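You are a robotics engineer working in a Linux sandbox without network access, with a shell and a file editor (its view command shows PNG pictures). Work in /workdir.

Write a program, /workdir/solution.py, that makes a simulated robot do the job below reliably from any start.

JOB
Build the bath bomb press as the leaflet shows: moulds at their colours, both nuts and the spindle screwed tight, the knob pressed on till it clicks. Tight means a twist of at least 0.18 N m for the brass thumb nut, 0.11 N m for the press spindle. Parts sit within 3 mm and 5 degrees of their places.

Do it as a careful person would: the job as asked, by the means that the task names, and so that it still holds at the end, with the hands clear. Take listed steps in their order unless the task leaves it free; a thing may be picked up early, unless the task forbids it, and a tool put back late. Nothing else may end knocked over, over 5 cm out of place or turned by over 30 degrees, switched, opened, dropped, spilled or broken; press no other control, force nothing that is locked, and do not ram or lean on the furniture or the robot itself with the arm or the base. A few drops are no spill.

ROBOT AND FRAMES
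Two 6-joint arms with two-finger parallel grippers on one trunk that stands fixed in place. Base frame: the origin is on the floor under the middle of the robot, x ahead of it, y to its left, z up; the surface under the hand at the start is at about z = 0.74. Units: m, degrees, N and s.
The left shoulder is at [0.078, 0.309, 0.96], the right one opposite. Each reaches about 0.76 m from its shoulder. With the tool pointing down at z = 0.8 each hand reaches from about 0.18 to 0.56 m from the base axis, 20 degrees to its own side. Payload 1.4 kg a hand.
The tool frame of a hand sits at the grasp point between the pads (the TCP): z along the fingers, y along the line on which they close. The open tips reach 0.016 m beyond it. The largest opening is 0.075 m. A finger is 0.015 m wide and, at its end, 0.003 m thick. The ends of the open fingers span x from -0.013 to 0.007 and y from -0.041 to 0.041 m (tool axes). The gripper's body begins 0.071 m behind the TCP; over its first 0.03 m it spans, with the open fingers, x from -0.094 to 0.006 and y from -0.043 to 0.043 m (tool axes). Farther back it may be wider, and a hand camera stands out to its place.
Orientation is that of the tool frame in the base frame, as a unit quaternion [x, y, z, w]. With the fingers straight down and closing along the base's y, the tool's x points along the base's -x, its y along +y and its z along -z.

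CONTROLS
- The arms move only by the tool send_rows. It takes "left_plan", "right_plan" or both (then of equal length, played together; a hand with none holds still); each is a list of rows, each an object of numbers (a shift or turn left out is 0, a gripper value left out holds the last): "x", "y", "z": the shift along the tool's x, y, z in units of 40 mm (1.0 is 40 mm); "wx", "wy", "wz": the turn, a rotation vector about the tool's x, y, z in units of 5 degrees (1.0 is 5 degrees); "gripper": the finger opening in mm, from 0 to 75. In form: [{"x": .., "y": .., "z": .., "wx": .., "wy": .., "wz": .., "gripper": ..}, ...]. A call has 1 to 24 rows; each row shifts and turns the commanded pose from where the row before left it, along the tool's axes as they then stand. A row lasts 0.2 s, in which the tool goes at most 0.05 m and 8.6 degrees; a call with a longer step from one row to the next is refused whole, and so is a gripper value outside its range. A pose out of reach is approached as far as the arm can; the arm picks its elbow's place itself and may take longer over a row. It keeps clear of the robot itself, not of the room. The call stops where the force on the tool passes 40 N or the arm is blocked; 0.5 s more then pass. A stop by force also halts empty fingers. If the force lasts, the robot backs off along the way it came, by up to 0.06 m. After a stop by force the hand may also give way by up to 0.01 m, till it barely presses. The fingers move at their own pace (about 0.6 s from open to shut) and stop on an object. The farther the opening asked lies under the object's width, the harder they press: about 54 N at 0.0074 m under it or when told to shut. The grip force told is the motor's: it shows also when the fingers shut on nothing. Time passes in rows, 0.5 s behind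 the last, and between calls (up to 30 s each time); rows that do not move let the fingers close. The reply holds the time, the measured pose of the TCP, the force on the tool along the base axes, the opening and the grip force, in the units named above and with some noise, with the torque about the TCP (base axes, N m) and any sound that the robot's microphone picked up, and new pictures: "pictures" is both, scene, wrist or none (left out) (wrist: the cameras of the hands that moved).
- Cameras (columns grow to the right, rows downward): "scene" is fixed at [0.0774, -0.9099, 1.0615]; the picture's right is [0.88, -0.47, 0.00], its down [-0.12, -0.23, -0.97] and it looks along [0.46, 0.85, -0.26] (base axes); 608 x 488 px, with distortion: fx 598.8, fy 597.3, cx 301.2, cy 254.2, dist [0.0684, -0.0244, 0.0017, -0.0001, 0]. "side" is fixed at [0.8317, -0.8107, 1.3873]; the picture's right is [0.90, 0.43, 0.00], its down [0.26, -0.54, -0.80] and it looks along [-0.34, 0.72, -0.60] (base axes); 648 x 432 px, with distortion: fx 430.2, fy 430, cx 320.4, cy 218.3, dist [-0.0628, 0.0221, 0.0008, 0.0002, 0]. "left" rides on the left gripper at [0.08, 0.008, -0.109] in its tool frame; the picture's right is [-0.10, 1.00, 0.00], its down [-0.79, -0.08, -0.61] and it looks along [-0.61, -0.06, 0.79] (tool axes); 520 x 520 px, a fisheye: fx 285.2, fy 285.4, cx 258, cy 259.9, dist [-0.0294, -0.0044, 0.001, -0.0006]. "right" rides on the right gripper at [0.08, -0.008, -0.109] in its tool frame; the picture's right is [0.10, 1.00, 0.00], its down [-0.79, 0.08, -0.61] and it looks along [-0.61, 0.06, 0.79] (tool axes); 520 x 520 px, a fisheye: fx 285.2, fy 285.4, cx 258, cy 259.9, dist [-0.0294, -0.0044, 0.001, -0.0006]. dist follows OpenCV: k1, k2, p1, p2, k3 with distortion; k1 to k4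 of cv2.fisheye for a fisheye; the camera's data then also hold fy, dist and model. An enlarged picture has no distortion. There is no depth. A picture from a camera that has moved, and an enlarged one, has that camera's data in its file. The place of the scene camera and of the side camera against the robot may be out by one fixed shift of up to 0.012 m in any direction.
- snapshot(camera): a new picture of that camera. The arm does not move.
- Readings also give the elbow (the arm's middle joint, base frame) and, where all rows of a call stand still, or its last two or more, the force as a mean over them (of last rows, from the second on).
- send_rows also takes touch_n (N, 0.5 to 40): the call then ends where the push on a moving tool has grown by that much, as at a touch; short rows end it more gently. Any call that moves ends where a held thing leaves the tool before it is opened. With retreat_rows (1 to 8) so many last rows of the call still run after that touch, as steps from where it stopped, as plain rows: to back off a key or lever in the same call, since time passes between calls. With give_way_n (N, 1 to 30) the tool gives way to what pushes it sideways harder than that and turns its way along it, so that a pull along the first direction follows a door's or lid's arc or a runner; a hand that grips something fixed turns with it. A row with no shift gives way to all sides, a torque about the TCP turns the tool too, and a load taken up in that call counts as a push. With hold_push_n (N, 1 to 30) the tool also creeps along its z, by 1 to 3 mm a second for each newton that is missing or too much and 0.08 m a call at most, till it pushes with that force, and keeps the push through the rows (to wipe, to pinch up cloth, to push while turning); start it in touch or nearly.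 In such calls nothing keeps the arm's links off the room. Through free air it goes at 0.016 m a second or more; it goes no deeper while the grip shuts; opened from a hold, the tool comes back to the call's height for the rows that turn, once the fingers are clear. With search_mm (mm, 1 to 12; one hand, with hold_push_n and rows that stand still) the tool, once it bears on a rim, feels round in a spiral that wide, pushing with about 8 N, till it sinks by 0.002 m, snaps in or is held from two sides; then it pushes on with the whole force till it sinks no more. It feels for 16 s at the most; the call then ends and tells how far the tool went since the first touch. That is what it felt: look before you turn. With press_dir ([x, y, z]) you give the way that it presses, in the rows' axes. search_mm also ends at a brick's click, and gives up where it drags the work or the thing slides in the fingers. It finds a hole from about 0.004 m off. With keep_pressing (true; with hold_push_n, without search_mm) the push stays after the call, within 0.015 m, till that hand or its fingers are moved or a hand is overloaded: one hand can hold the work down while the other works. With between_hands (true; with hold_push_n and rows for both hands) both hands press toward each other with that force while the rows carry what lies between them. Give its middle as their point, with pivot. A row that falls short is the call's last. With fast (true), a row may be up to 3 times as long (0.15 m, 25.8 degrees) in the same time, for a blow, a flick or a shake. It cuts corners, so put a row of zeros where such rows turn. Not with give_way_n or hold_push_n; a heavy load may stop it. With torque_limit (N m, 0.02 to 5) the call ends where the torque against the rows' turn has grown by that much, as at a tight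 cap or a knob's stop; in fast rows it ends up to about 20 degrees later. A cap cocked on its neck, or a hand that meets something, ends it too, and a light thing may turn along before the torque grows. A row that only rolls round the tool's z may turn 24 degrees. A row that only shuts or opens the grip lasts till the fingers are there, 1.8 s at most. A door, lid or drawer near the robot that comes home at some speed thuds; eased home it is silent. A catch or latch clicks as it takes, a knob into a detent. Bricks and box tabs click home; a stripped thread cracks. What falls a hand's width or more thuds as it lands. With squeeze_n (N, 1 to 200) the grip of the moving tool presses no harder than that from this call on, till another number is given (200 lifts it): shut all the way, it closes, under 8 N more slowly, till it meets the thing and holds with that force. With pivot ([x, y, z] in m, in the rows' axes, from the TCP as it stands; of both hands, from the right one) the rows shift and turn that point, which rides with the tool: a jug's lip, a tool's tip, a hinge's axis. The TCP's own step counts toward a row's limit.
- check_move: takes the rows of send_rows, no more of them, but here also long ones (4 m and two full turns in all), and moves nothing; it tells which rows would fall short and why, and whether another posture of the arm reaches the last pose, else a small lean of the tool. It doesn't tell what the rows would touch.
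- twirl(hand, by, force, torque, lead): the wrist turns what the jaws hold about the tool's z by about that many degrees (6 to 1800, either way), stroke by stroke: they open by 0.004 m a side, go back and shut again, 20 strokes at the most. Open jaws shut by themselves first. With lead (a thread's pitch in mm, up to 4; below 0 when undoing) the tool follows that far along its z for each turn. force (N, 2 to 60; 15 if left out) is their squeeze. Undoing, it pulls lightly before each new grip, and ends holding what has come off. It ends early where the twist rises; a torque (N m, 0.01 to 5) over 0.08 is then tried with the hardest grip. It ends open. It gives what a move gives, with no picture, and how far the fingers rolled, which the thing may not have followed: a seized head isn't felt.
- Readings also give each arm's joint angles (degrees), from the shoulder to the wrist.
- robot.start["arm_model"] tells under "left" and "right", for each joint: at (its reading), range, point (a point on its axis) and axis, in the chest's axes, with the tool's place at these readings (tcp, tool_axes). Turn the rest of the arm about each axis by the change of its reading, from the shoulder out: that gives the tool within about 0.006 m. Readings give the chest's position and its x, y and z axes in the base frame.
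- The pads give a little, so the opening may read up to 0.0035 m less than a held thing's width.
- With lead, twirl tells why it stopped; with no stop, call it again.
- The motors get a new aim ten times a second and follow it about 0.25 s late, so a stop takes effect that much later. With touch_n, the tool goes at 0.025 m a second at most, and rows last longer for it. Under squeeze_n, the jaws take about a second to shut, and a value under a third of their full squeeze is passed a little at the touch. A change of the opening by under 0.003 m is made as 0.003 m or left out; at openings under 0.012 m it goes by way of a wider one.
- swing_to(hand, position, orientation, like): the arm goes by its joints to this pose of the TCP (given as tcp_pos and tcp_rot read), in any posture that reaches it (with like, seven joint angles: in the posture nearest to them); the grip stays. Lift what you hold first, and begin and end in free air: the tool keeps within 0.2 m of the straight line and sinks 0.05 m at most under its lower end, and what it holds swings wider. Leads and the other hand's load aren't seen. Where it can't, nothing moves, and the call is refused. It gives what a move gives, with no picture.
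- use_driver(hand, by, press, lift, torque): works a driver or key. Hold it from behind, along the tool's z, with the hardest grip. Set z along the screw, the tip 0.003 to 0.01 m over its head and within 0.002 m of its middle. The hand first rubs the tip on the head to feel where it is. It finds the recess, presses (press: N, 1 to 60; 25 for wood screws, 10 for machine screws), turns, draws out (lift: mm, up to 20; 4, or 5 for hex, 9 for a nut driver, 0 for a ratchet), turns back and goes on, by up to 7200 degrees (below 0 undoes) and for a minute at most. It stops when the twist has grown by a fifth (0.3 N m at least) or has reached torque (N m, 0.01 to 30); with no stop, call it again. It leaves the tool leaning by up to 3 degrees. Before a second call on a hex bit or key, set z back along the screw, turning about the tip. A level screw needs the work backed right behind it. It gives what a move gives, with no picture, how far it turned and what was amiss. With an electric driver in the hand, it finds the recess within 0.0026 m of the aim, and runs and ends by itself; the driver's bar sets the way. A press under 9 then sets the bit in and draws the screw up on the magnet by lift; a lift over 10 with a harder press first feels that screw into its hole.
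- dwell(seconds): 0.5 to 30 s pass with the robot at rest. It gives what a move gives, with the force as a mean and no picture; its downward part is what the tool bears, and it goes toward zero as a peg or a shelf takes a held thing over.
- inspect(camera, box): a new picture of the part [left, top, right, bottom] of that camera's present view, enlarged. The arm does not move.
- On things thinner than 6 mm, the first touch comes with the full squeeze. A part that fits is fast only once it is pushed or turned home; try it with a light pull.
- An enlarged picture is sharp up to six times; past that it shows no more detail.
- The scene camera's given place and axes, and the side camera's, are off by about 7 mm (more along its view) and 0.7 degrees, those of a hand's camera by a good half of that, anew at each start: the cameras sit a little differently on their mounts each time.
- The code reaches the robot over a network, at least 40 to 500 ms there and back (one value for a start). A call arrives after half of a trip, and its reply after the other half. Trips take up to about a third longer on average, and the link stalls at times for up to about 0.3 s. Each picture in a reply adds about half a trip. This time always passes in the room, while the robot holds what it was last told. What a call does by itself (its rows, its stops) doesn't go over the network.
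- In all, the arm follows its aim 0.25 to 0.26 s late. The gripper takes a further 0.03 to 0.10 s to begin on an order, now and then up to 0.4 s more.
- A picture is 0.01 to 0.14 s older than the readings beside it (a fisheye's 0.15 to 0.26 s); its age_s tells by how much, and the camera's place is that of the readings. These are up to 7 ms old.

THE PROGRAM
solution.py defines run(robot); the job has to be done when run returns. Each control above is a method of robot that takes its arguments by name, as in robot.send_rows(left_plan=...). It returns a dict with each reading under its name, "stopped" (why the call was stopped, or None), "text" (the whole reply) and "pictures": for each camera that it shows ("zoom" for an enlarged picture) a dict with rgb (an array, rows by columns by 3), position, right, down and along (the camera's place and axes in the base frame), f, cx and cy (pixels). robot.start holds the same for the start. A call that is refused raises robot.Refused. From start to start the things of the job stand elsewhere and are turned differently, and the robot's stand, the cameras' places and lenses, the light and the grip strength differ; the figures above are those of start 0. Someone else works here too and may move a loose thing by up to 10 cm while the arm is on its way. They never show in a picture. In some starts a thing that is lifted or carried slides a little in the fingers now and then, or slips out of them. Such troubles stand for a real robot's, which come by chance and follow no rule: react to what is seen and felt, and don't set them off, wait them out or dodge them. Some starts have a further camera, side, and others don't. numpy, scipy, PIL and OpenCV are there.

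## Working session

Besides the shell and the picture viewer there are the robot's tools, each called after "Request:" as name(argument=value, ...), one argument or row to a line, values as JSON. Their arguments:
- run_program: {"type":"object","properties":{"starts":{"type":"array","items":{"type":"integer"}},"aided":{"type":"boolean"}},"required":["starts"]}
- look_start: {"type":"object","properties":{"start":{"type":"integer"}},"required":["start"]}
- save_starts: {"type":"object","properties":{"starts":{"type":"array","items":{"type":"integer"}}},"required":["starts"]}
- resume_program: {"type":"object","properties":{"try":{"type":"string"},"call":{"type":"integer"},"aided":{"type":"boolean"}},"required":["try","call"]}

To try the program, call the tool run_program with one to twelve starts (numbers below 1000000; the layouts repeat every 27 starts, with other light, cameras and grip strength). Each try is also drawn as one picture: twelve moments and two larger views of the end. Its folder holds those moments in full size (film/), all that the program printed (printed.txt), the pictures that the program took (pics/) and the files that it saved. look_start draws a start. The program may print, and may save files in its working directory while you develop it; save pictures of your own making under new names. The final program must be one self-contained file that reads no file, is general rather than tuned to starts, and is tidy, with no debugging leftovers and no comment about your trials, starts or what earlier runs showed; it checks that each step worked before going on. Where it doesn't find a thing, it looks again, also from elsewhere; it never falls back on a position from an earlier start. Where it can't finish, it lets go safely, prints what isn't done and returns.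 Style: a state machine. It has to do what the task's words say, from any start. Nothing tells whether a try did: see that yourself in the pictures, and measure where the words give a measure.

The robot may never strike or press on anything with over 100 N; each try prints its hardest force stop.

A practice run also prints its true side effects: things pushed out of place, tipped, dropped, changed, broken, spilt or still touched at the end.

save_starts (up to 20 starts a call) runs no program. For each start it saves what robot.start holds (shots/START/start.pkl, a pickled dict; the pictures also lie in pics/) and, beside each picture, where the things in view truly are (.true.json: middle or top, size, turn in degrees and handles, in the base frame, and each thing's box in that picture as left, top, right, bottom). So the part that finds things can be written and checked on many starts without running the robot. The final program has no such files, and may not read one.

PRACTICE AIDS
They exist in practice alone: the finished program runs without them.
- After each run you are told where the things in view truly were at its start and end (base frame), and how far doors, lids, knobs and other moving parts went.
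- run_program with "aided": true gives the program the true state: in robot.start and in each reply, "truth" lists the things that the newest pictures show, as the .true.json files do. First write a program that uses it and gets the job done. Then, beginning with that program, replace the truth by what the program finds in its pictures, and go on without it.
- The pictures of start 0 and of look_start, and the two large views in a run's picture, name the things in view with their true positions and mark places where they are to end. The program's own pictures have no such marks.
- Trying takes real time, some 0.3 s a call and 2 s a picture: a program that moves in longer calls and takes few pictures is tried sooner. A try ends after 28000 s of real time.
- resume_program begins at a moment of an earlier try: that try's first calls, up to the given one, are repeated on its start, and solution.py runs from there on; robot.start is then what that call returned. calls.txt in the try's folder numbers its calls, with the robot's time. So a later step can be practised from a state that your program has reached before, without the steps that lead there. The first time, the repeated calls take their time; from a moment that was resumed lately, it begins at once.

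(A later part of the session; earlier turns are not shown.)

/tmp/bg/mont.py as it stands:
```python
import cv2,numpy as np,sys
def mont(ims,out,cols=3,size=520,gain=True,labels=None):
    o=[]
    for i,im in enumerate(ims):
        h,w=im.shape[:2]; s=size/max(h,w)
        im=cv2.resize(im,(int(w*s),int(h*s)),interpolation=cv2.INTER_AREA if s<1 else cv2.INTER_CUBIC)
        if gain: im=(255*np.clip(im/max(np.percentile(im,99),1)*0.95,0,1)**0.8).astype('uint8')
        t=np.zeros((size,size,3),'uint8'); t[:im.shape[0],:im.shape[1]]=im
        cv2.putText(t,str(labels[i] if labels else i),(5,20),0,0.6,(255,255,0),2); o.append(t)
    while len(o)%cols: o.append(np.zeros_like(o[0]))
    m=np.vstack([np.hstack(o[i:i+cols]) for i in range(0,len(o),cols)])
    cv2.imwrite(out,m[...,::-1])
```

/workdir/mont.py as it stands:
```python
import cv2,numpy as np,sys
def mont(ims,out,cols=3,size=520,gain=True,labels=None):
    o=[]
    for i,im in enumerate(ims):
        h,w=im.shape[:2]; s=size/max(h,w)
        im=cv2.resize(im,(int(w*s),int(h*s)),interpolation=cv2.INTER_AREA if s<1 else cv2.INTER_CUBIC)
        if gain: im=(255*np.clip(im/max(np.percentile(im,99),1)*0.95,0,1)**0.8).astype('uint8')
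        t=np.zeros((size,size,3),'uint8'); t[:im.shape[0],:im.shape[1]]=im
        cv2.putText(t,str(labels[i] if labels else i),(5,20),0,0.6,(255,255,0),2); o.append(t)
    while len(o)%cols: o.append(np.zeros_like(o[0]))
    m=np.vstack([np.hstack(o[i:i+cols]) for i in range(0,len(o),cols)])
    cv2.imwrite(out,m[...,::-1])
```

```bash
cd /workdir; cat src/p4_world.py
```

```text
# ---------------------------------------------------------------- what is known

ARM_DOUBT = np.concatenate([np.array([0.7, 0.7, 0.7, 3.5, 3.5, 3.5, 0, 0.03, 0.1, 0.3, 1.0, 0]) * DEG,
                            np.array([0.05, 0.05, 0.07, 0.12, 0.12, 0.12]) * DEG, spread(30, 0.6)])
DRIFT = slice(12, 18)
SIGHT = 0.38


class Body:
    """A thing or a camera: its pose on its parent, which is an arm, another body or the room."""

    def __init__(self, name, shape, parent, local):
        self.name, self.shape, self.parent, self.local = name, shape, parent, local
        self.fit, self.confirmed = None, False

    def seen(self):
        return self.fit is not None and self.fit.merit() > self.shape.sure

    def pose(self):
        return self.parent.pose() @ self.local if self.parent else self.local

    def jacobian(self, size):
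        result = self.parent.jacobian(size) if self.parent else np.zeros((6, size))
        result[:, self.block] += adjoint(self.pose())
        return result

    def nudge(self, step):
        self.local = self.local @ from_twist(step)

    def deck(self, tiles):
        """The tiles that lie over this body, at the height of its deck."""
        tiles = tiles * (1, 1, 0) + (self.pose()[2, 3] + self.shape.deck * MM) * Z
        return tiles[self.shape.gap(carry(inverse(self.pose()), tiles)) < 30 * MM]

    def scatter(self, doubt):
        return scatter(self.local, doubt, np.array([0, 0, 8 * MM]) if isinstance(self.parent, Arm) else None)


def scatter(place, doubt, pivot=None):
    """The covariance of a pose that is in doubt along its parent's axes and about a pivot."""
    root = adjoint(inverse(place) @ shift(place[:3, 3] if pivot is None else pivot)) * doubt
    return root @ root.T


@dataclass
class Fit:
    """A thing's pose before a camera, how firmly the picture fixes it, and the share of edges found."""
    placed: np.ndarray
    firmness: np.ndarray
    pull: np.ndarray
    share: float
    colour: float
    pixels: np.ndarray
    surprise: float

    def merit(self, colourless=0.8):
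        """How well the picture bears the pose out; a fit with no colour to it keeps that share."""
        return self.share * min(1, colourless + self.colour) - 0.005 * self.surprise


class World:
    """The filter over both arms, their cameras and all things."""

    def __init__(self, start):
        self.members, self.things, self.refuted, self.cov = [], [], [], np.zeros((0, 0))
        self.arms = [Arm(start, side) for side in ('left', 'right')]
        for arm in self.arms:
            picture = start['pictures'][arm.side]
            axes = Rotation.from_matrix(np.transpose([picture[key] for key in ('right', 'down', 'along')])).as_matrix()
            self.enrol(arm, ARM_DOUBT)
            arm.camera = self.enrol(Body('camera', None, arm, inverse(arm.reading) @ pose(axes, picture['position'])),
                                    spread((3, 3, 5), 0.3))
            arm.hand = self.enrol(Body('hand', hand_shape(arm.opening), arm, pose()), np.zeros(6))
            middle = pose(aimed(0), arm.points[0] + MID_REACH)
            arm.q = arm.joints_for(middle, arm.q)[0]
            self.learn(arm.hand, None, middle, np.diag(spread(2.5, 90) ** -2))
            arm.read(start)

    def enrol(self, member, doubt):
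        member.block = slice(len(self.cov), len(self.cov) + len(doubt))
        self.cov = np.pad(self.cov, (0, len(doubt)))
        self.members.append(member)
        self.doubt(member, doubt)
        return member

    def doubt(self, member, more):
        self.cov[member.block, member.block] += np.diag(np.square(more))

    def add(self, name, place, cov):
        body = self.enrol(Body(name, SHAPES[name], None, place), np.zeros(6))
        self.cov[body.block, body.block] = cov
        self.things.append(body)
        return body

    def forget(self, body):
        self.things.remove(body)
        self.members.remove(body)
        kept = np.concatenate([np.arange(len(self.cov))[member.block] for member in self.members])
        self.cov, start = self.cov[np.ix_(kept, kept)], 0
        for member in self.members:
            member.block = slice(start, start + member.block.stop - member.block.start)
            start = member.block.stop

    def loosen(self, body, doubt):
        self.cov[body.block, body.block] += body.scatter(doubt)

    def reframe(self, body, symmetry):
        """Describes a body in another frame in which it looks the same."""
        slope, body.local = adjoint(inverse(symmetry)), body.local @ symmetry
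        self.cov[body.block] = slope @ self.cov[body.block]
        self.cov[:, body.block] = self.cov[:, body.block] @ slope.T

    def hand_over(self, body, parent):
        """Gives a body another parent and keeps all that is known of its pose."""
        body.local, slope = self.relation(body, parent)
        body.parent = parent
        self.cov[body.block] = slope @ self.cov
        self.cov[:, body.block] = self.cov @ slope.T

    def relation(self, body, frame):
        """A body's pose in a frame, and how it changes with the filter's state."""
        place, slope = body.pose(), body.jacobian(len(self.cov))
        if frame is None:
            return place, adjoint(inverse(place)) @ slope
        return inverse(frame.pose()) @ place, adjoint(inverse(place)) @ (slope - frame.jacobian(len(self.cov)))

    def learn(self, body, frame, measured, firmness, pull=np.zeros(6)):
        """The iterated Kalman update for a measured pose of body in frame."""
        total = np.zeros(len(self.cov))
        for _ in range(5):
            placed, slope = self.relation(body, frame)
            link = self.cov @ slope.T
            gain = link @ np.linalg.inv(np.eye(6) + firmness @ slope @ link)
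            step = gain @ (firmness @ (slope @ total - to_twist(inverse(measured) @ placed)) + pull) - total
            total += step
            for member in self.members:
                member.nudge(step[member.block])
            if abs(step).max() < 2e-3:
                break
        self.cov -= gain @ firmness @ link.T
        self.cov = (self.cov + self.cov.T) / 2

    def drift(self, arm):
        """Lets the part of an arm's error that depends on its posture fade as the arm moves."""
        kept = np.exp(-norm(arm.q - arm.seen_from) / (30 * DEG) - 0.02)
        block = np.arange(len(self.cov))[arm.block][DRIFT]
        arm.errors[DRIFT] *= kept
        arm.seen_from = arm.q
        self.cov[block] *= kept
        self.cov[:, block] *= kept
        self.cov[block, block] += (1 - kept ** 2) * ARM_DOUBT[DRIFT] ** 2

    def absorb(self, view, arm, watched):
        """Fits the fingers and every thing in view to a picture; each thing keeps its fit.

        watched tells by how much some things may have shifted since they were last seen.
        """
        self.drift(arm)
        for each in self.arms:
            each.hand.shape = hand_shape(each.opening, each is not arm)
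        view.arm, view.q = arm, arm.q
        view.screens = [(inverse(arm.camera.pose()) @ each.hand.pose(), each.hand.shape) for each in self.arms]
        if not arm.held:
            self.match(view, arm.hand)
            view.screens[self.arms.index(arm)] = inverse(arm.camera.local), arm.hand.shape
        eye = arm.camera.pose()[:3, 3]
        for thing in sorted(self.things, key=lambda t: (norm(t.pose()[:3, 3] - eye) + 0.1) / len(t.shape.edges) ** 0.5):
            self.match(view, thing, watched.get(thing))

    def match(self, view, body, slack=None):
        camera, bare = view.arm.camera, body is view.arm.hand
        placed, slope = self.relation(body, camera)
        body.fit = None
        if norm(placed[:3, 3]) > SIGHT + body.shape.radius:
            return
        cov = slope @ self.cov @ slope.T
        screens = [] if bare else view.screens + self.screens(camera.pose(), body)
        body.fit = fit_shape(view, body.shape, placed, cov, screens, bare)
        for times, surer in ((1, 0), (3, 0.12)) if slack is not None else ():
            more = body.scatter(times * slack) + body.shape.slide
            other = fit_shape(view, body.shape, placed, cov + more, screens)
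            if other and other.merit() > max(body.shape.sure + surer, body.fit.merit() + 0.08 if body.fit else 0):
                note('  shifted', body.name, to_twist(inverse(placed) @ other.placed) / spread(1, 1), body.fit and round(body.fit.merit(), 2), round(other.merit(), 2))  # dev
                self.cov[body.block, body.block] += more
                body.fit = other
            if body.fit is None or body.seen():
                break
        if body.seen():
            self.learn(body, camera, body.fit.placed, body.fit.firmness, body.fit.pull)
            body.confirmed |= body.fit.merit() > body.shape.sure + 0.15 and norm(placed[:3, 3]) < 0.2

    def screens(self, camera, but=None):
        return [(inverse(camera) @ thing.pose(), thing.shape) for thing in self.things if thing is not but]

    def locate(self, body, view):
        """Tries rough guesses round a strayed body's last place; takes it back among the things if one fits."""
        last, doubt, best = body.local, spread((20, 40, 0.1), (0.05, 0.05, 5)), (0.55, None)
        guesses = grid((0, -0.08, 0.08), (0, -0.11, 0.11), np.array([0, -15, 15, -30, 30]) * DEG)
        for x, y, yaw in sorted(guesses, key=lambda guess: norm(guess * (1, 1, 0.25))):
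            for flip in (0, np.pi):
                body.local = shift((x, y, 0)) @ last @ yawed(yaw + flip)
                placed, slope = self.relation(body, view.arm.camera)
                fit = fit_shape(view, body.shape, placed, slope @ self.cov @ slope.T + body.scatter(doubt),
                                view.screens + self.screens(view.arm.camera.pose()))
                if fit and len(fit.pixels) > 100 and fit.merit(0.2) > best[0]:
                    best = fit.merit(0.2), body.local
            if best[1] is not None:
                body.local = best[1]
                self.loosen(body, doubt)
                self.things.append(body)
                return self.match(view, body)
        body.local = last

    def find(self, names, views, guesses=(), upset=False):
        """Searches the pictures for things, first at the guesses, and adds those found.

        With upset it also looks for things that are knocked over or lie on other things.
        """
        wanted, claims = list(names), []

        def accept(merit, name, place, cov, guessed):
            if name in wanted and (guessed or not self.taken(SHAPES[name], place)):
                note('  found', name, round(merit, 2), place[:3, 3] / MM, place[:3, 2])  # dev
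                self.add(name, place, cov)
                wanted.remove(name)

        for name in dict.fromkeys(names):
            for view in views:
                view.eye = view.arm.pose(view.q) @ view.arm.camera.local
                view.free = self.unexplained(view)
            leads = self.leads(name, names.count(name), views, upset) if upset or not guesses else ()
            for index, place in enumerate(itertools.chain(guesses, leads)):
                guessed = index < len(guesses)
                if guessed or not self.taken(SHAPES[name], place):
                    merit, place, cov = self.claim(name, place, views, upset)
                    claims.append((merit, name, place, cov, guessed))
                    if merit > max(SHAPES[name].sure + 0.2, 0.78 * upset):
                        accept(*claims.pop())
                if name not in wanted:
                    break
        for claim in sorted(claims, key=FIRST, reverse=True):
            shape = SHAPES[claim[1]]
            if claim[0] > (min(shape.sure + 0.1, 0.67) if upset else shape.sure + (0.02 if shape.mass else -0.08)):
                accept(*claim)
        note('  unsure', *['%s %.2f %s' % (c[1], c[0], (c[2][:3, 3] / MM).round()) for c in sorted(claims, key=FIRST, reverse=True) if c[1] in wanted][:3])  # dev

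    def leads(self, name, count, views, upset):
        """Places worth a closer fit."""
        shape, tiles = SHAPES[name], grid(np.arange(0.22, 0.77, 0.06), np.arange(-0.75, 0.52, 0.06), [TABLE])
        if upset:
            tiles = np.vstack([tiles, *(thing.deck(tiles) for thing in self.things if thing.shape.deck is not None)])
        rests, leads = resting_poses(name, upset), []
        for view in views:
            near = norm(tiles - view.eye[:3, 3]) < 0.49 if view.focus is None else norm((tiles - view.focus)[:, :2]) < 0.16
            leads += self.sweep(view, shape, rests, tiles[near], count + (12 if upset else 2))
        yield from distinct(leads, 20)

    def sweep(self, view, shape, rests, tiles, count):
        """The likeliest places of a shape on some tiles by one picture, with their rates."""
        leads, screens = [], view.screens + self.screens(view.eye)
        steps = grid(*[np.arange(-28, 29, 4) * MM] * 2, [0])
        tint, camera = view.chart(2)[8 + shape.colours[0]], inverse(view.eye)
        for tile, rest in itertools.product(tiles, rests):
            placed = camera @ shift(tile) @ rest
            moves = np.hstack([steps @ rest[:3, :3], 0 * steps])
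            pixels = view.project(carry(placed, shape.spots[::5] + moves[::2, None, :3]))
            if (view.sample(tint, pixels)[..., 0] * view.inside(pixels)).mean(1).max() < 0.25:
                continue
            edges, spots, colours = visible(view, shape, placed, screens)
            if len(edges) >= 0.22 * len(shape.edges) and len(spots) >= 4:
                rates = view.rate(placed, moves, edges[::1 + len(edges) // 90], spots, colours, 2, view.free)
                leads += [(rates[i], shift(tile + steps[i]) @ rest) for i in peaks(steps, rates, 10 * MM, 2, 0.8)]
        vacant = (lead for lead in sorted(leads, key=lambda lead: -lead[0]) if not self.taken(shape, lead[1]))
        leads = list(itertools.islice(vacant, 12 * count))
        return [(max(rate for rate, other in leads if other is place), place) for place in distinct(leads, count)]

    def unexplained(self, view):
        """A map of a picture that is blank along the edges of the known things."""
        free = np.ones(view.rgb.shape[:2], 'uint8')
        for thing in self.things:
            placed = inverse(view.eye) @ thing.pose()
            edges = visible(view, thing.shape, placed, view.screens + self.screens(view.eye, thing))[0][:, None]
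            ends = view.project(carry(placed, edges[..., :3] + edges[..., 3:] * [[-5 * MM], [5 * MM]]))
            cv2.polylines(free, list(ends.round().astype('int32')), False, 0, 4)
        return free

    def claim(self, name, guess, views, upset):
        """The merit, pose and covariance of a thing near a guess; a part may also lean on something."""
        shape = SHAPES[name]
        merit, place, cov = self.evidence(shape, guess, spread(3, (0.5, 0.5, 5 * (upset or not shape.round))), views)
        if shape.mass and 0.3 < merit < 0.78:
            leaning = self.evidence(shape, guess, spread((4, 4, 5), 8 if shape.round else 4), views)
            if leaning[0] > merit + 0.04 and carry(leaning[1], shape.cloud)[:, 2].min() > TABLE - 5 * MM:
                merit, place, cov = leaning
        strikes = sum(other == name and alike(place, old) for other, old in self.refuted)
        return merit - 0.08 * strikes, place, cov

    def evidence(self, shape, guess, doubt, views):
        """How well all pictures bear out a shape near a guess with edges of its own, and its pose and covariance by them."""
        prior = np.linalg.inv(scatter(guess, doubt + 1e-4, carry(guess, shape.middle)) + shape.slide)
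        place, cov, unsure = guess, np.linalg.inv(prior), spread(1.5, 0.5) ** 2
        for _ in range(2):
            fits = [(view, fit_shape(view, shape, inverse(view.eye) @ place, cov, view.screens + self.screens(view.eye)))
                    for view in views]
            fits = [(view, fit) for view, fit in fits if fit]
            weights = np.array([len(fit.pixels) / norm(fit.placed[:3, 3]) ** 3 for _, fit in fits])
            merit = weights @ [fit.merit(0.3) for _, fit in fits] / (weights.sum() + 1e-9)
            shown = min(1, sum(view.sample(view.free, fit.pixels).sum() for view, fit in fits) / 110) ** 0.5
            if merit * shown < 0.3:
                break
            firmness, pull = prior.copy(), prior @ to_twist(inverse(place) @ guess)
            for view, fit in fits:
                soften = np.linalg.inv(np.eye(6) + fit.firmness * unsure) * (fit.merit(0.3) > 0.8 * merit)
                firmness += soften @ fit.firmness
                pull += soften @ (fit.firmness @ to_twist(inverse(place) @ view.eye @ fit.placed) + fit.pull)
            place, cov = place @ from_twist(np.linalg.solve(firmness, pull)), np.linalg.inv(firmness) + np.diag(unsure)
        return merit * shown, place, cov

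    def taken(self, shape, place):
        """Whether a part at this place would stand well inside another one."""
        core = carry(place, (shape.cloud + shape.middle) / 2)
        return shape.mass and any(other.shape.gap(carry(inverse(other.pose()), core)).min() < -2 * MM
                                  for other in self.things
                                  if norm(carry(other.pose(), other.shape.middle) - core[0]) < shape.radius + other.shape.radius)


def alike(place, other):
    return norm(place[:3, 3] - other[:3, 3]) < 8 * MM and place[:3, 2] @ other[:3, 2] > 0.95


def distinct(leads, count):
    """The places of the best leads that differ."""
    if not leads:
        return []
    rates = np.array([rate for rate, _ in leads])
    places = np.array([np.append(place[:3, 3], 15 * MM * place[:3, 2]) for _, place in leads])
    return [leads[i][1] for i in peaks(places, rates, 6 * MM, count, 0.4)]


def visible(view, shape, placed, screens, bare=False):
    """The edge points, spots and spots' colours of a shape that the camera should see."""
    eye = inverse(placed)[:3, 3]
    edges = shape.outline(eye)
    points = np.vstack([edges[:, :3], shape.spots])
    ahead = carry(placed, points)
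    shown = view.inside(view.project(ahead)) & (ahead[:, 2] > 0.02)
    if shown.any() and not bare:
        shown &= ~shape.hides(points, eye, -0.2 * MM)
        sight = carry(placed, shape.middle)
        for where, other in screens:
            middle = carry(where, other.middle)
            along = np.clip(middle @ sight / (sight @ sight), 0, 1)
            if norm(middle - along * sight) < other.radius + along * shape.radius + 5 * MM:
                local = inverse(where)
                shown[shown] = ~other.hides(carry(local, ahead[shown]), local[:3, 3], 0.8 * MM)
    return edges[shown[:len(edges)]], shape.spots[shown[len(edges):]], shape.colours[shown[len(edges):]]


def fit_shape(view, shape, placed, cov, screens, bare=False):
    """The best fit of a shape near a pose that is known to cov; None if too little of it shows."""
    cov = cov + np.diag(spread(0.1, 0.02) ** 2)
    seen = visible(view, shape, placed, screens, bare)
    if len(seen[0]) < 20:
        return None
    fits = []
    for move in likely_moves(view, placed, cov, *seen):
        start = placed @ from_twist(move)
        if norm(move[:3]) > 3 * MM:
            seen = visible(view, shape, start, screens, bare)
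        if len(seen[0]) >= 20:
            fits.append(refine(view, start, placed, cov, *seen))
    return max(fits, key=Fit.merit, default=None)


def likely_moves(view, placed, cov, edges, spots, colours):
    """A beam search, coarse to fine, along the ways in which the outline is most in doubt."""
    edges = edges[::1 + len(edges) // 130]
    root = np.linalg.cholesky(cov)
    _, pixels, ways = np.linalg.svd(view.trace(placed, edges)[2] @ root / np.sqrt(len(edges)), full_matrices=False)
    if pixels[0] < 0.8:
        return np.zeros((1, 6))
    step = 1.0
    while np.prod(2 * (3 * pixels // step) + 1) > 8000:
        step *= 2
    beam, reach = np.zeros((1, 6)), 3 * pixels // step
    while step >= 1:
        tries = (beam[:, None] + grid(*(np.arange(-n, n + 1) for n in reach)) * step / (pixels + 1e-9)).reshape(-1, 6)
        rates = view.rate(placed, tries @ ways @ root.T, edges, spots, colours, max(step / 2, 1)) * np.exp(-0.01 * norm(tries) ** 2)
        beam = tries[peaks(tries * pixels, rates, max(1.5 * step, 2.5), 8 if step > 1 else 3, 0.85)]
        step /= 2
        reach = 1 * (2 * pixels > step)
    return beam @ ways @ root.T


def peaks(places, rates, apart, count, floor):
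    """Indices of the highest rates that lie apart and reach a share of the best."""
    chosen, free = [], rates >= floor * rates.max()
    while free.any() and len(chosen) < count:
        chosen.append(np.where(free, rates, -1).argmax())
        free &= norm(places - places[chosen[-1]]) > apart
    return chosen


def refine(view, placed, expected, cov, edges, spots, colours):
    """Draws an outline onto the picture's edges."""
    prior = np.linalg.inv(cov)
    for reach in (3, 2, 1.5):
        pixels, normals, slope = view.trace(placed, edges)
        offsets, strength = view.nearest_edges(pixels, normals, reach)
        trust = np.minimum(strength / 0.5, 1) * (strength > 0.12) / (0.7 ** 2 + (0.4 * MM * norm(slope[:, :3])) ** 2)
        strayed, step = to_twist(inverse(expected) @ placed), np.zeros(6)
        for _ in range(4):
            weighted = slope.T * trust / (1 + ((offsets - slope @ step) / (0.35 * reach)) ** 2)
            step = np.linalg.solve(prior + weighted @ slope, weighted @ offsets - prior @ strayed)
        placed, offsets = placed @ from_twist(step), offsets - slope @ step
    soften = np.linalg.inv(np.eye(6) + weighted @ slope * spread(0.12, 0.05) ** 2)
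    shades = np.round(view.project(carry(placed, spots))).astype(int).clip(0, view.size - 1)
    return Fit(placed, soften @ weighted @ slope, soften @ weighted @ offsets,
               share=np.mean((strength > 0.15) * np.exp(-(offsets / 1.1) ** 4)),
               colour=coloured(view.chart(1)[8 + colours, shades[:, 1], shades[:, 0]], colours),
               pixels=pixels, surprise=(strayed + step) @ prior @ (strayed + step))
```

```bash
cd /workdir; grep -n -i "spindle" runs/028_start82/notes.txt | head -80 | cut -c1-220; ls runs/028_start82
```

```text
34:  18   31   unsure spindle 0.28 [ 561. -488.  739.]
35:  18   31 missing ['spindle']
43:  25   81   unsure spindle 0.38 [ 545. -508.  765.] spindle 0.37 [ 488. -359.  804.] spindle 0.34 [ 586. -471.  759.]
48:  31  113   unsure spindle 0.38 [ 485. -364.  806.] spindle 0.37 [ 455. -515.  801.] spindle 0.36 [ 449. -475.  747.]
53:  36  148   unsure spindle 0.48 [ 408. -414.  756.] spindle 0.48 [ 584. -368.  748.] spindle 0.47 [ 409. -413.  758.]
58:  41  175   found spindle 0.57 [ 773.98 -405.04  756.82] [-0.1   0.99  0.  ]
64:  45  202   found spindle 0.64 [ 798.01 -289.04  765.43] [-0.39  0.9   0.19]
891: 603 1192 == plan spindle left
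893: 603 1192 == grasp spindle right
897: 608 1207   shifted spindle [ 1.17  2.37  1.03 -0.67  0.12  6.58] 0.39 0.53
901: 610 1210 TROUBLE the spindle is not where it was
902: 610 1210 == recover spindle right
903: 613 1214   shifted spindle [ 0.17 -2.2  -1.08  0.4   1.69 -0.37] 0.31 0.46
905: 613 1214 == choose spindle right
908: 613 1214 == plan spindle right
910: 613 1214 == grasp spindle right
916: 619 1223   shifted spindle [ 2.2  15.54  5.03 -4.67  0.09  2.41] 0.34 0.65
919: 621 1225   shifted spindle [ 1.67  1.11  2.26 -2.49 -0.47 -1.25] 0.33 0.54
922: 623 1227   shifted spindle [ 0.03 -0.34  3.2   0.54 -0.07 -0.2 ] 0.46 0.56
925: 625 1229   shifted spindle [ 0.6  -1.52  3.59 -0.09 -0.02  0.01] 0.37 0.66
928: 627 1231   shifted spindle [ 0.92 -0.19  2.18  0.3   0.29 -0.15] 0.33 0.55
931: 629 1234   took spindle 0.0
932: 629 1234   lost spindle [ 777.82 -279.65  769.26]
933: 629 1234 TROUBLE the fingers missed the spindle
934: 629 1234 == recover spindle right
935: 631 1237 == choose spindle right
936: 631 1237 == search spindle right
941: 636 1251   found spindle 0.53 [ 824.93 -219.15  747.33] [-0.95 -0.19  0.26]
943: 636 1251 == choose spindle right
946: 636 1251 == plan spindle right
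947: 636 1251 TROUBLE the spindle is out of reach
948: 636 1251 == recover spindle right
950: 639 1270   lost spindle [ 824.93 -219.15  747.33]
951: 639 1270 == choose spindle right
952: 639 1270 == search spindle right
953: 639 1270   unsure spindle 0.00 [ 561. -484.  745.] spindle 0.00 [298.   3. 868.] spindle 0.00 [297.   2. 833.]
958: 645 1288   found spindle 0.53 [ 797.26 -153.29  752.31] [-0.32 -0.93  0.18]
962: 648 1316   found spindle 0.54 [ 787.11 -181.97  755.46] [-0.08 -1.    0.01]
964: 648 1316 == choose spindle right
967: 648 1316 == plan spindle right
968: 648 1316 TROUBLE the spindle is out of reach
969: 648 1316 == recover spindle right
971: 651 1324 == choose spindle right
974: 651 1324 == plan spindle right
975: 651 1324 TROUBLE the spindle is out of reach
976: 651 1324 == recover spindle right
977: 652 1324   shifted spindle [-0.91  1.92 -0.21 -0.59  0.    0.04] 0.47 0.6
979: 652 1324 == choose spindle right
982: 652 1324 == plan spindle right
983: 652 1324 TROUBLE the spindle is out of reach
984: 652 1324 == recover spindle right
986: 653 1324 == choose spindle right
989: 653 1324 == plan spindle right
990: 653 1324 TROUBLE the spindle is out of reach
991: 653 1324 == recover spindle right
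993: 654 1324 == choose spindle right
996: 654 1324 == plan spindle right
997: 654 1324 TROUBLE the spindle is out of reach
998: 654 1324 == recover spindle right
1000: 655 1324 == choose spindle right
1003: 655 1324 == plan spindle right
1004: 655 1324 TROUBLE the spindle is out of reach
1005: 655 1324 == recover spindle right
1007: 656 1324 == choose spindle right
1010: 656 1324 == plan spindle right
1011: 656 1324 TROUBLE the spindle is out of reach
1012: 656 1324 == recover spindle right
1014: 657 1324 == choose spindle right
1017: 657 1324 == plan spindle right
1018: 657 1324 TROUBLE the spindle is out of reach
1019: 657 1324 == recover spindle right
1020: 657 1324 == finish spindle right
calls.txt
film
film.png
log.pkl
notes.txt
ov
pics
printed.txt
solution.py
st
```

```bash
cd /workdir; sed -n 1,70p runs/028_start82/notes.txt | cut -c1-220; ls runs/028_start82/pics | head -30; cat ov.py; cat src/p2_parts.py
```

```text
   0    0 == survey base right
   2    5     look r 
   3    5     look l 
   5   10     look r 
   6   10     look l 
   8   16     look r 
   9   16     look l 
  11   21     look r 
  12   21     look l 
  14   26     look r 
  15   26     look l 
  17   31     look r 
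  18   31     look l 
  18   31   found teal lower mould 0.81 [440.19 200.45 741.9 ] [ 0.01 -0.01  1.  ]
  18   31   found yellow lower mould 0.81 [438.11 285.19 741.89] [ 0.01 -0.01  1.  ]
  18   31   found pink lower mould 0.79 [442.27 115.97 742.06] [ 0.01 -0.01  1.  ]
  18   31   found sleeve 0.81 [611.45 120.26 742.38] [-0.01  0.    1.  ]
  18   31   found sleeve 0.8 [609.72 204.45 742.47] [-0.01  0.    1.  ]
  18   31   found sleeve 0.72 [703.48 196.11 741.01] [-0.  0.  1.]
  18   31   found teal upper mould 0.79 [509.3  356.17 738.48] [-0.01  0.01  1.  ]
  18   31   found yellow upper mould 0.82 [527.89 117.39 740.98] [-0.02  0.02  1.  ]
  18   31   found pink upper mould 0.79 [525.28 202.29 741.14] [-0.01  0.01  1.  ]
  18   31   found tube 0.8 [ 561.21 -350.5   742.04] [0. 0. 1.]
  18   31   found nut 0.8 [ 480.8  -405.69  742.16] [-0.  0.  1.]
  18   31   found nut 0.78 [ 480.38 -345.62  742.91] [-0.  0.  1.]
  18   31   found knob 0.93 [ 482.04 -480.31  741.33] [ 0. -0.  1.]
  18   31   found cream tray 0.79 [ 520.27 -420.26  739.03] [-0.01  0.01  1.  ]
  18   31   found plate 0.77 [ 590.48 -120.58  753.97] [-0. -0.  1.]
  18   31   found bar 0.75 [ 689.73 -164.77  754.61] [0.99 0.   0.13]
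  18   31   found tube 0.69 [ 621.92 -426.01  739.08] [-0.04  0.    1.  ]
  18   31   found blue tray 0.59 [ 619.52 -121.42  740.54] [-0.03  0.    1.  ]
  18   31   found black tray 0.56 [522.95 202.51 741.18] [-0.01 -0.    1.  ]
  18   31   unsure
  18   31   unsure spindle 0.28 [ 561. -488.  739.]
  18   31 missing ['spindle']
  18   31 == choose base right
  18   31 == search base right
  18   31   route left 0.97 0.0
  19   65   route right 0.927 0.0
  22   72     look r 
  22   72   route right 0.838 0.0
  25   81     look r 
  25   81   unsure spindle 0.38 [ 545. -508.  765.] spindle 0.37 [ 488. -359.  804.] spindle 0.34 [ 586. -471.  759.]
  25   81   route right 0.827 0.0
  28  106     look r 
  28  106   route right 0.825 0.0
  31  113     look r 
  31  113   unsure spindle 0.38 [ 485. -364.  806.] spindle 0.37 [ 455. -515.  801.] spindle 0.36 [ 449. -475.  747.]
  31  113   route right 0.823 0.0
  33  136     look r 
  33  136   route right 0.94 0.0
  36  148     look r 
  36  148   unsure spindle 0.48 [ 408. -414.  756.] spindle 0.48 [ 584. -368.  748.] spindle 0.47 [ 409. -413.  758.]
  36  148   route right 0.94 0.0
  39  169     look r 
  39  169   route right 0.86 0.0
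  41  175     look r 
  41  175   found spindle 0.57 [ 773.98 -405.04  756.82] [-0.1   0.99  0.  ]
  41  175   unsure
  41  175   route right 0.904 0.0
  43  198     look r 
  43  198   route right 0.904 0.0
  45  202     look r bar:0.38
  45  202   found spindle 0.64 [ 798.01 -289.04  765.43] [-0.39  0.9   0.19]
  45  202   unsure
  45  202 == choose base right
  45  202 == check_base base right
  45  202   base [ 480.77 -128.33  758.96] -6.062554970069257
  45  202 == grasp_base base right
  45  202   post left 1.86
000_left.json
000_left.png
000_right.json
000_right.png
000_scene.json
000_scene.png
000_side.json
000_side.png
002_right.json
002_right.png
003_left.json
003_left.png
006_right.json
006_right.png
007_left.json
007_left.png
010_right.json
010_right.png
011_left.json
011_left.png
014_right.json
014_right.png
016_left.json
016_left.png
018_right.json
018_right.png
019_left.json
019_left.png
022_right.json
022_right.png
import sys,cv2,glob
from mont import mont
ims=[];lab=[]
for a in sys.argv[1:]:
    if '_' in a or ':' in a: run=a if '_' in a else a.replace(':','_start'); continue
    F=sorted(glob.glob(f'/workdir/runs/{run}/ov/*.jpg')); f=min(F,key=lambda f:abs(int(f[-8:-4])-int(a))); ims.append(cv2.imread(f)[...,::-1]); lab.append(run[9:]+':'+f[-8:-4])
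n=len(ims); mont(ims,'/workdir/v/a.png',3 if n>4 or n==3 else 2,620 if n>4 or n==3 else 780,gain=False,labels=lab)


# ---------------------------------------------------------------- the kit

TABLE = 0.740
POCKETS = {'teal': -78, 'yellow': 0, 'pink': 78}
POST = 137.0
SPINDLE_STAND = np.array([39.6, -65, 4])


def base_shape():
    shape = Shape(0.35, deck=0)
    shape.box(-53.3, 42.7, -160, 160, -16.6, 0)
    for colour, y in POCKETS.items():
        shape.ring(28.3, 0, y=y)
        shape.rectangle(-50.3, -34.3, y - 22, y + 22, 0)
        shape.paint(colour, grid((-46.3, -38.3), (y - 15, y - 5, y + 5, y + 15), [0]))
    for y in (-POST, POST):
        shape.tube(5.9, 0, 97.4, y=y)
        shape.tube(3.9, 97.4, 120, y=y)
        shape.ring(5.9, 97.4, y=y)
        shape.ring(3.4, 120, y=y)
    return shape


def lower_shape(colour):
    shape = Shape(0.04, round=True)
    shape.tube(27, 0, 5, outlined=False)
    shape.tube(21.9, 5, 30)
    shape.rings((27, 0), (27, 5), (21.9, 30))
    shape.band(colour, (16, 30), (23.9, 5), (22, 18), (20, 0))
    return shape


def upper_shape(colour):
    shape = Shape(0.05, round=True, deck=35.3)
    shape.tube(21.9, 0, 25.8)
    shape.tube(27, 25.8, 35.3)
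    shape.rings((21.9, 0), (27, 25.8), (27, 35.3))
    shape.band(colour, (23, 35.3), (22.9, 10), (16, 0))
    return shape


def pipe_shape(colour, radius, bore, height):
    shape = Shape(0.03, round=True, reversible=True)
    shape.tube(radius, 0, height, bore=bore)
    shape.rings((radius, 0), (radius, height), (bore, height), (bore, -0.1))
    shape.band(colour, ((radius + bore) / 2, height), (radius + 0.1, 0.4 * height), (radius + 0.1, 0.8 * height))
    return shape


def nut_shape():
    shape = Shape(0.06, round=True, sure=0.44)
    shape.tube(9, 0, 5.3, outlined=False)
    shape.tube(14.5, 5.3, 14)
    shape.tube(14.2, 14, 15, outlined=False)
    shape.rings((14.5, 5.3), (14.2, 15), (4.2, 15), (9, 0), (4.2, 0))
    shape.band('brass', (10, 15), (14.6, 10), (11.7, 5.3))
    return shape


def slab_shape(colour, half, height, holes):
    shape = Shape(0.36, reversible=True, deck=height, slide=20, sure=0.65)
    shape.span = POST * MM
    shape.box(-half, half, -155, 155, 0, height, outlined=False)
    for z, side in itertools.product((0, height), (1, -1)):
        shape.line((side * half, -155, z), (side * half, 155, z), spacing=12)
        shape.line((-half, side * 155, z), (half, side * 155, z), spacing=4)
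    for x, y in itertools.product((-half, half), (-155, 155)):
        shape.line((x, y, 0), (x, y, height), spacing=4)
    along = (-149, -110, -70, -25, 25, 70, 110, 149)
    for z, (y, radius) in itertools.product((0, height), holes):
        shape.ring(radius, z, y=y)
    shape.paint(colour, grid((-0.6 * half, 0.6 * half), along, (0, height)))
    shape.paint(colour, grid((-half, half), along, [height / 2]))
    return shape


def spindle_shape():
    shape = Shape(0.1, round=True, sure=0.42)
    shape.centre = 35 * MM * Z
    shape.tube(4.6, 0, 23)
    shape.tube(5.6, 23, 35, outlined=False)
    shape.tube(14, 35, 51)
    shape.tube(4, 51, 61)
    shape.rings((4.6, 0), (14, 35), (14, 51), (4, 61))
    shape.band('mirror', (14.1, 43))
    shape.band('steel', (9, 51))
    return shape


def knob_shape():
    shape = Shape(0.03, round=True, smooth=True)
    shape.tube(12, 0, 10.5)
    shape.tube(23.4, 10.5, 24, outlined=False)
    angles = np.linspace(0, 2 * np.pi, 37)
    lobes = 25.75 + 1.85 * np.cos(6 * angles)
    for z, way in (23, 1), (11.5, -1):
        shape.line(*np.column_stack([lobes * np.cos(angles), way * lobes * np.sin(angles), np.full(37, z)]))
    shape.line(*circle(12, 0)[np.arange(12, -1, -1) % 12])
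    shape.band('black', (17, 24), (19, 10.5), (23.9, 17))
    shape.cloud = np.vstack([shape.cloud, circle(27.2, 10.5, count=18) * MM, circle(27.2, 24, count=18) * MM])
    return shape


def tray_shape(colour, x, y, **traits):
    shape = Shape(**traits)
    shape.box(-x, x, -y, y, 0, 3.5, outlined=False)
    for side in (1, -1):
        shape.box(side * x, side * (x - 2.7), -y, y, 0, 10, outlined=False)
        shape.box(-x, x, side * y, side * (y - 2.7), 0, 10, outlined=False)
        for inset, z in (0, 0.3), (0, 10), (2.7, 10):
            shape.line((side * (x - inset), 14 - y, z), (side * (x - inset), y - 14, z), spacing=14)
            shape.line((14 - x, side * (y - inset), z), (x - 14, side * (y - inset), z), spacing=14 * x / y)
    shape.paint(colour, grid(np.linspace(10 - x, x - 10, 4), np.linspace(10 - y, y - 10, 6), [4]))
    return shape


def cream_tray_shape():
    shape = tray_shape('cream', 85.5, 110.3)
    shape.box(21.6, 57.6, -83, -47, 4, 43.5)
    shape.ring(6.5, 43.5, 39.6, -65)
    for y in (10, 70):
        shape.tube(4, 4, 19.4, 39, y)
        shape.ring(4, 19.4, 39, y)
    return shape


def blue_tray_shape():
    shape = tray_shape('blue', 59.5, 172.7, deck=15, slide=30)
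    for y in (-90, 90):
        shape.box(-55.5, 55.5, y - 4, y + 4, 4, 15.5, outlined=False)
        shape.rectangle(-55.5, 55.5, y - 4, y + 4, 16)
    return shape


@lru_cache(200)
def hand_shape(opening, with_camera=True):
    shape = Shape()
    for side in (1, -1):
        def finger(*corners):
            return (np.array(corners) + (0, opening / MM / 2, 0)) * (1, side, 1)
        shape.line(*finger((7.06, 2.62, 14.82), (7.07, 7.39, -12.33), (7.2, 20.79, -44.88)), spacing=3)
        shape.line(*finger((6.02, 0.02, 15.44), (-6.44, -0.42, 13.21), (-53.08, 1.99, -40.99)), spacing=6)
        waist = [(7, 0, -12), (7, 7.4, -12), (-29, 0, -12), (-29, 7.4, -12)]
        shape.hull(finger(*grid([7], (0, 3), [15.5]), *grid([-7], (0, 3), [13.2]), *waist))
        shape.hull(finger(*grid((7, -60), (0, 21), [-45]), *grid((7, -80), (0, 26), [-60]), *waist))
    shape.box(-94, 7, -63, 63, -71, -58, outlined=False)
    shape.box(-94, 7, -46, 46, -105, -71, outlined=False)
    shape.tube(36, -240, -105, x=-44, outlined=False)
    if with_camera:
        shape.box(69, 107, -23, 23, -139, -100, outlined=False)
        shape.box(-15, 69, -14, 14, -127, -113, outlined=False)
    return shape


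def berth_shape():
    """The room round a hand that the robot keeps the other one out of."""
    shape = Shape()
    shape.box(-57, 35, -73, 73, -30, 43, outlined=False)
    shape.box(-122, 35, -91, 91, -133, -30, outlined=False)
    shape.box(-15, 135, -51, 51, -167, -72, outlined=False)
    shape.tube(64, -240, -133, x=-44, outlined=False)
    return shape


BERTH = berth_shape()
SHAPES = {'black tray': tray_shape('black', 129.5, 129.5), 'cream tray': cream_tray_shape(),
          'blue tray': blue_tray_shape(), 'base': base_shape(),
          **{colour + ' lower mould': lower_shape(colour) for colour in POCKETS},
          **{colour + ' upper mould': upper_shape(colour) for colour in POCKETS},
          'sleeve': pipe_shape('white', 27.4, 23.9, 52), 'tube': pipe_shape('black', 10.5, 6.6, 63),
          'plate': slab_shape('steel', 22, 10, [(-POST, 6.7), (POST, 6.7)]),
          'bar': slab_shape('red', 15, 14, [(-POST, 4.6), (0, 6.3), (POST, 4.6)]),
          'nut': nut_shape(), 'spindle': spindle_shape(), 'knob': knob_shape()}


@lru_cache
def stances(name):
    """The ways a part may rest with its centre over the origin, upright first, each with its two feet along x."""
    shape, found = SHAPES[name], []
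    out = norm(shape.cloud[:, :2]) if shape.round else shape.cloud[:, 0]
    hull = ConvexHull(np.column_stack([np.append(out, -out), np.tile(shape.cloud[:, 2], 2)]).round(5))
    for (across, up, height), ends in zip(hull.equations, hull.points[hull.simplices]):
        rest = pose(turn(np.arctan2(across, -up) * Y), (0, 0, -height))
        rest[:2, 3] -= carry(rest, shape.centre)[:2]
        feet = np.sort(carry(rest, np.insert(ends, 1, 0, axis=1))[:, 0])
        mirrored = across < -0.01 or shape.reversible and up > 0.99
        if feet[1] - feet[0] > 7.9 * MM and max(feet[0], -feet[1]) < 0.8 * MM and not mirrored:
            found.append((rest, feet))
    return sorted(found, key=lambda stance: -stance[0][2, 2])


def resting_poses(name, upset):
    """The poses over the origin in which to look for a thing: as it is laid out, or any way at all."""
    shape = SHAPES[name]
    spins = [yawed(angle * DEG) for angle in ((0, 20, 40) if shape.smooth else (0,))]
    if not upset and shape.round:
        return [shift((4 if name == 'spindle' else 2) * MM * Z) @ spin for spin in spins]
    if not upset:
        rests = [pose()]
        if shape.mass:
            (flat, _), (edge, _) = stances(name)[:2]
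            rests = [shift(lift * MM * Z) @ rest for lift, rest in ((15, flat), (2, flat), (2, edge))]
        return [yawed(yaw * DEG) @ rest for rest in rests for yaw in range(-8, 9, 4)]
    yaws = np.arange(0, 180 if shape.reversible else 360, 12 if shape.round else 4) * DEG
    return [shift(2 * MM * Z) @ yawed(yaw) @ rest @ spin for rest, _ in stances(name) for spin in spins
            for yaw in ((0,) if shape.round and abs(rest[2, 2]) > 0.99 else yaws)]
```

View /workdir/runs/028_start82/film.png

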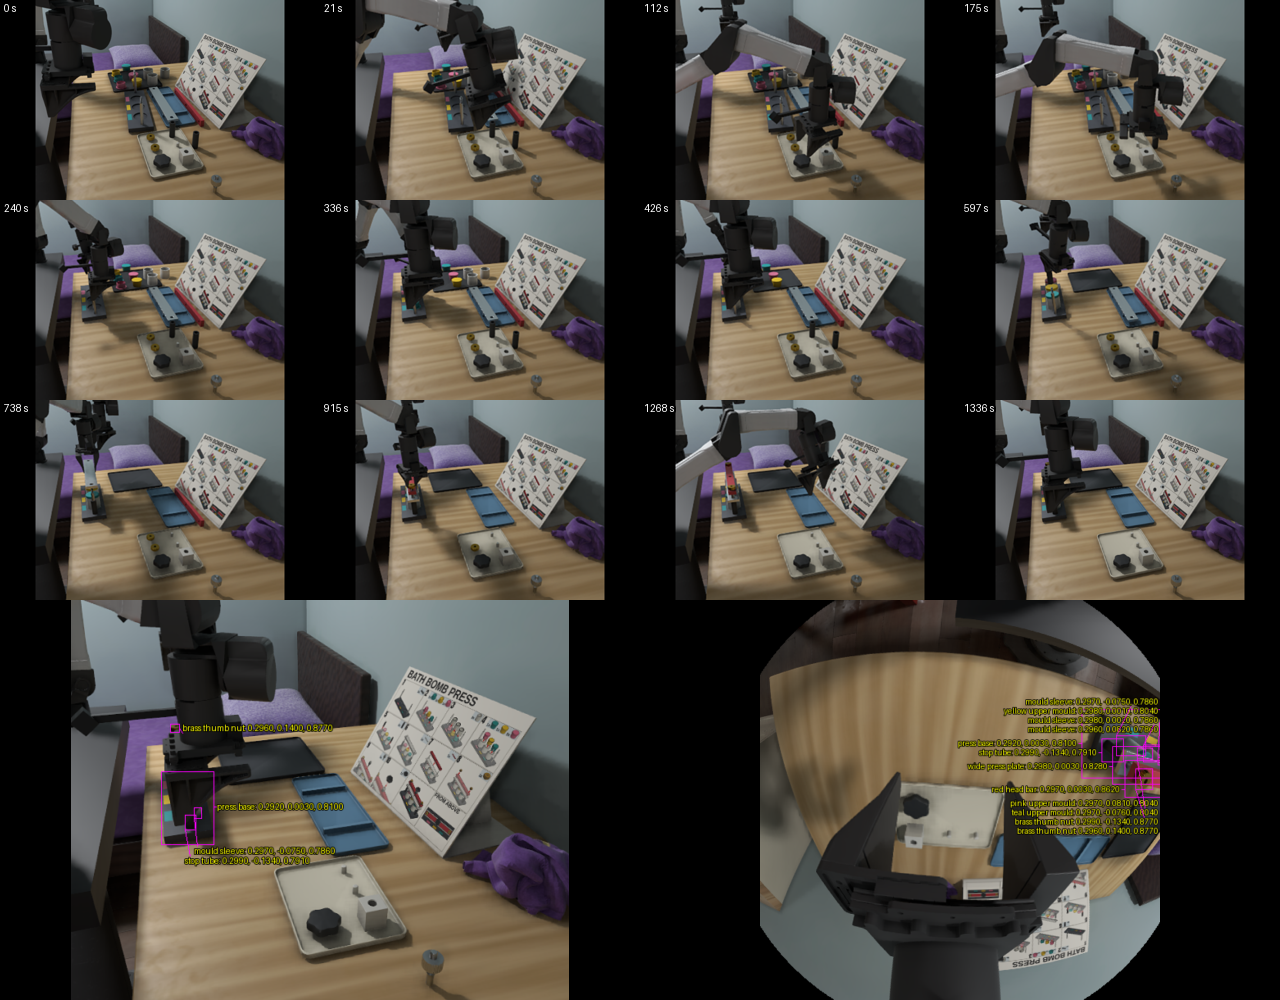

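```bash
cd /workdir; ./py ov.py 028:82 17 22 25 36 41 45; cp v/a.png v/b.png; grep -n -i "spindle" runs/028_start100/notes.txt | cut -c1-200 | head -70
```

```text
34:  18   38   unsure spindle 0.25 [ 547. -513.  743.]
35:  18   38 missing ['spindle']
43:  24   85   unsure spindle 0.43 [ 481. -385.  802.] spindle 0.35 [ 587. -424.  747.] spindle 0.33 [ 436. -491.  746.]
48:  28  108   unsure spindle 0.44 [ 481. -528.  742.] spindle 0.38 [ 490. -499.  746.] spindle 0.33 [ 431. -499.  746.]
53:  33  137   found spindle 0.65 [ 757.85 -537.72  752.8 ] [-0.95  0.3   0.07]
57:  35  156   found spindle 0.69 [ 759.53 -539.68  753.02] [-0.95  0.31  0.01]
979: 662 1494 == plan spindle left
980: 662 1494 TROUBLE the spindle is out of reach
981: 662 1494 == recover spindle left
983: 665 1499   lost spindle [ 761.88 -542.8   751.73]
984: 665 1499 == choose spindle left
985: 665 1499 == search spindle left
989: 668 1509   found spindle 0.67 [ 763.2  -541.19  749.81] [-0.95  0.31  0.03]
991: 668 1509 == choose spindle left
994: 668 1509 == plan spindle left
995: 668 1509 TROUBLE the spindle is out of reach
996: 668 1509 == recover spindle left
998: 671 1521   lost spindle [ 763.2  -541.19  749.81]
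999: 671 1521 == choose spindle left
1000: 671 1521 == search spindle left
1003: 673 1524   found spindle 0.59 [ 763.77 -540.58  748.98] [-0.95  0.31  0.03]
1005: 673 1524 == choose spindle left
1008: 673 1524 == plan spindle left
1009: 673 1524 TROUBLE the spindle is out of reach
1010: 673 1524 == recover spindle left
1012: 676 1535   lost spindle [ 763.77 -540.58  748.98]
1013: 676 1535 == choose spindle left
1014: 676 1535 == search spindle left
1017: 678 1538   found spindle 0.65 [ 752.58 -536.78  750.91] [-0.94  0.3   0.16]
1019: 678 1538 == choose spindle left
1022: 678 1538 == plan spindle left
1023: 678 1538 TROUBLE the spindle is out of reach
1024: 678 1538 == recover spindle left
1026: 681 1549   lost spindle [ 752.58 -536.78  750.91]
1027: 681 1549 == choose spindle left
1028: 681 1549 == search spindle left
1031: 683 1553   found spindle 0.54 [ 678.28 -513.94  772.51] [ 0.89 -0.26 -0.39]
1033: 683 1553 == choose spindle left
1036: 683 1553 == plan spindle left
1037: 683 1553 TROUBLE the spindle is out of reach
1038: 683 1553 == recover spindle left
1040: 686 1564   lost spindle [ 678.28 -513.94  772.51]
1041: 686 1564 == choose spindle left
1042: 686 1564 == search spindle left
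1047: 690 1573   found spindle 0.56 [ 756.07 -522.04  743.38] [-0.97 -0.01  0.26]
1049: 690 1573 == choose spindle left
1052: 690 1573 == plan spindle left
1053: 690 1573 TROUBLE the spindle is out of reach
1054: 690 1573 == recover spindle left
1056: 693 1591   lost spindle [ 756.07 -522.04  743.38]
1057: 693 1591 == choose spindle left
1058: 693 1591 == search spindle left
1061: 695 1596   found spindle 0.57 [ 756.23 -538.47  753.63] [-0.95  0.31  0.07]
1063: 695 1596 == choose spindle left
1066: 695 1596 == plan spindle left
1067: 695 1596 TROUBLE the spindle is out of reach
1068: 695 1596 == recover spindle left
1070: 698 1607   lost spindle [ 756.23 -538.47  753.63]
1071: 698 1607 == choose spindle left
1072: 698 1607 == search spindle left
1075: 700 1610   unsure spindle 0.51 [ 676. -513.  773.] spindle 0.50 [ 677. -513.  777.] spindle 0.46 [ 672. -513.  744.]
1080: 704 1626   unsure spindle 0.49 [ 712. -278.  789.] spindle 0.47 [ 725. -291.  770.] spindle 0.45 [ 703. -279.  770.]
1085: 708 1655   unsure spindle 0.51 [ 693. -489.  757.] spindle 0.50 [ 755. -533.  747.] spindle 0.44 [ 682. -514.  766.]
1090: 713 1690   found spindle 0.59 [ 785.27 -198.08  760.62] [ 0.03 -1.    0.  ]
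1094: 715 1715   found spindle 0.53 [ 807.68 -265.01  747.4 ] [-0.59  0.71  0.38]
1096: 715 1715 == choose spindle left
1099: 715 1715 == plan spindle left
1101: 715 1715 == grasp spindle right
1104: 718 1730 TROUBLE the spindle is not where it was
1105: 718 1730 == recover spindle right
```

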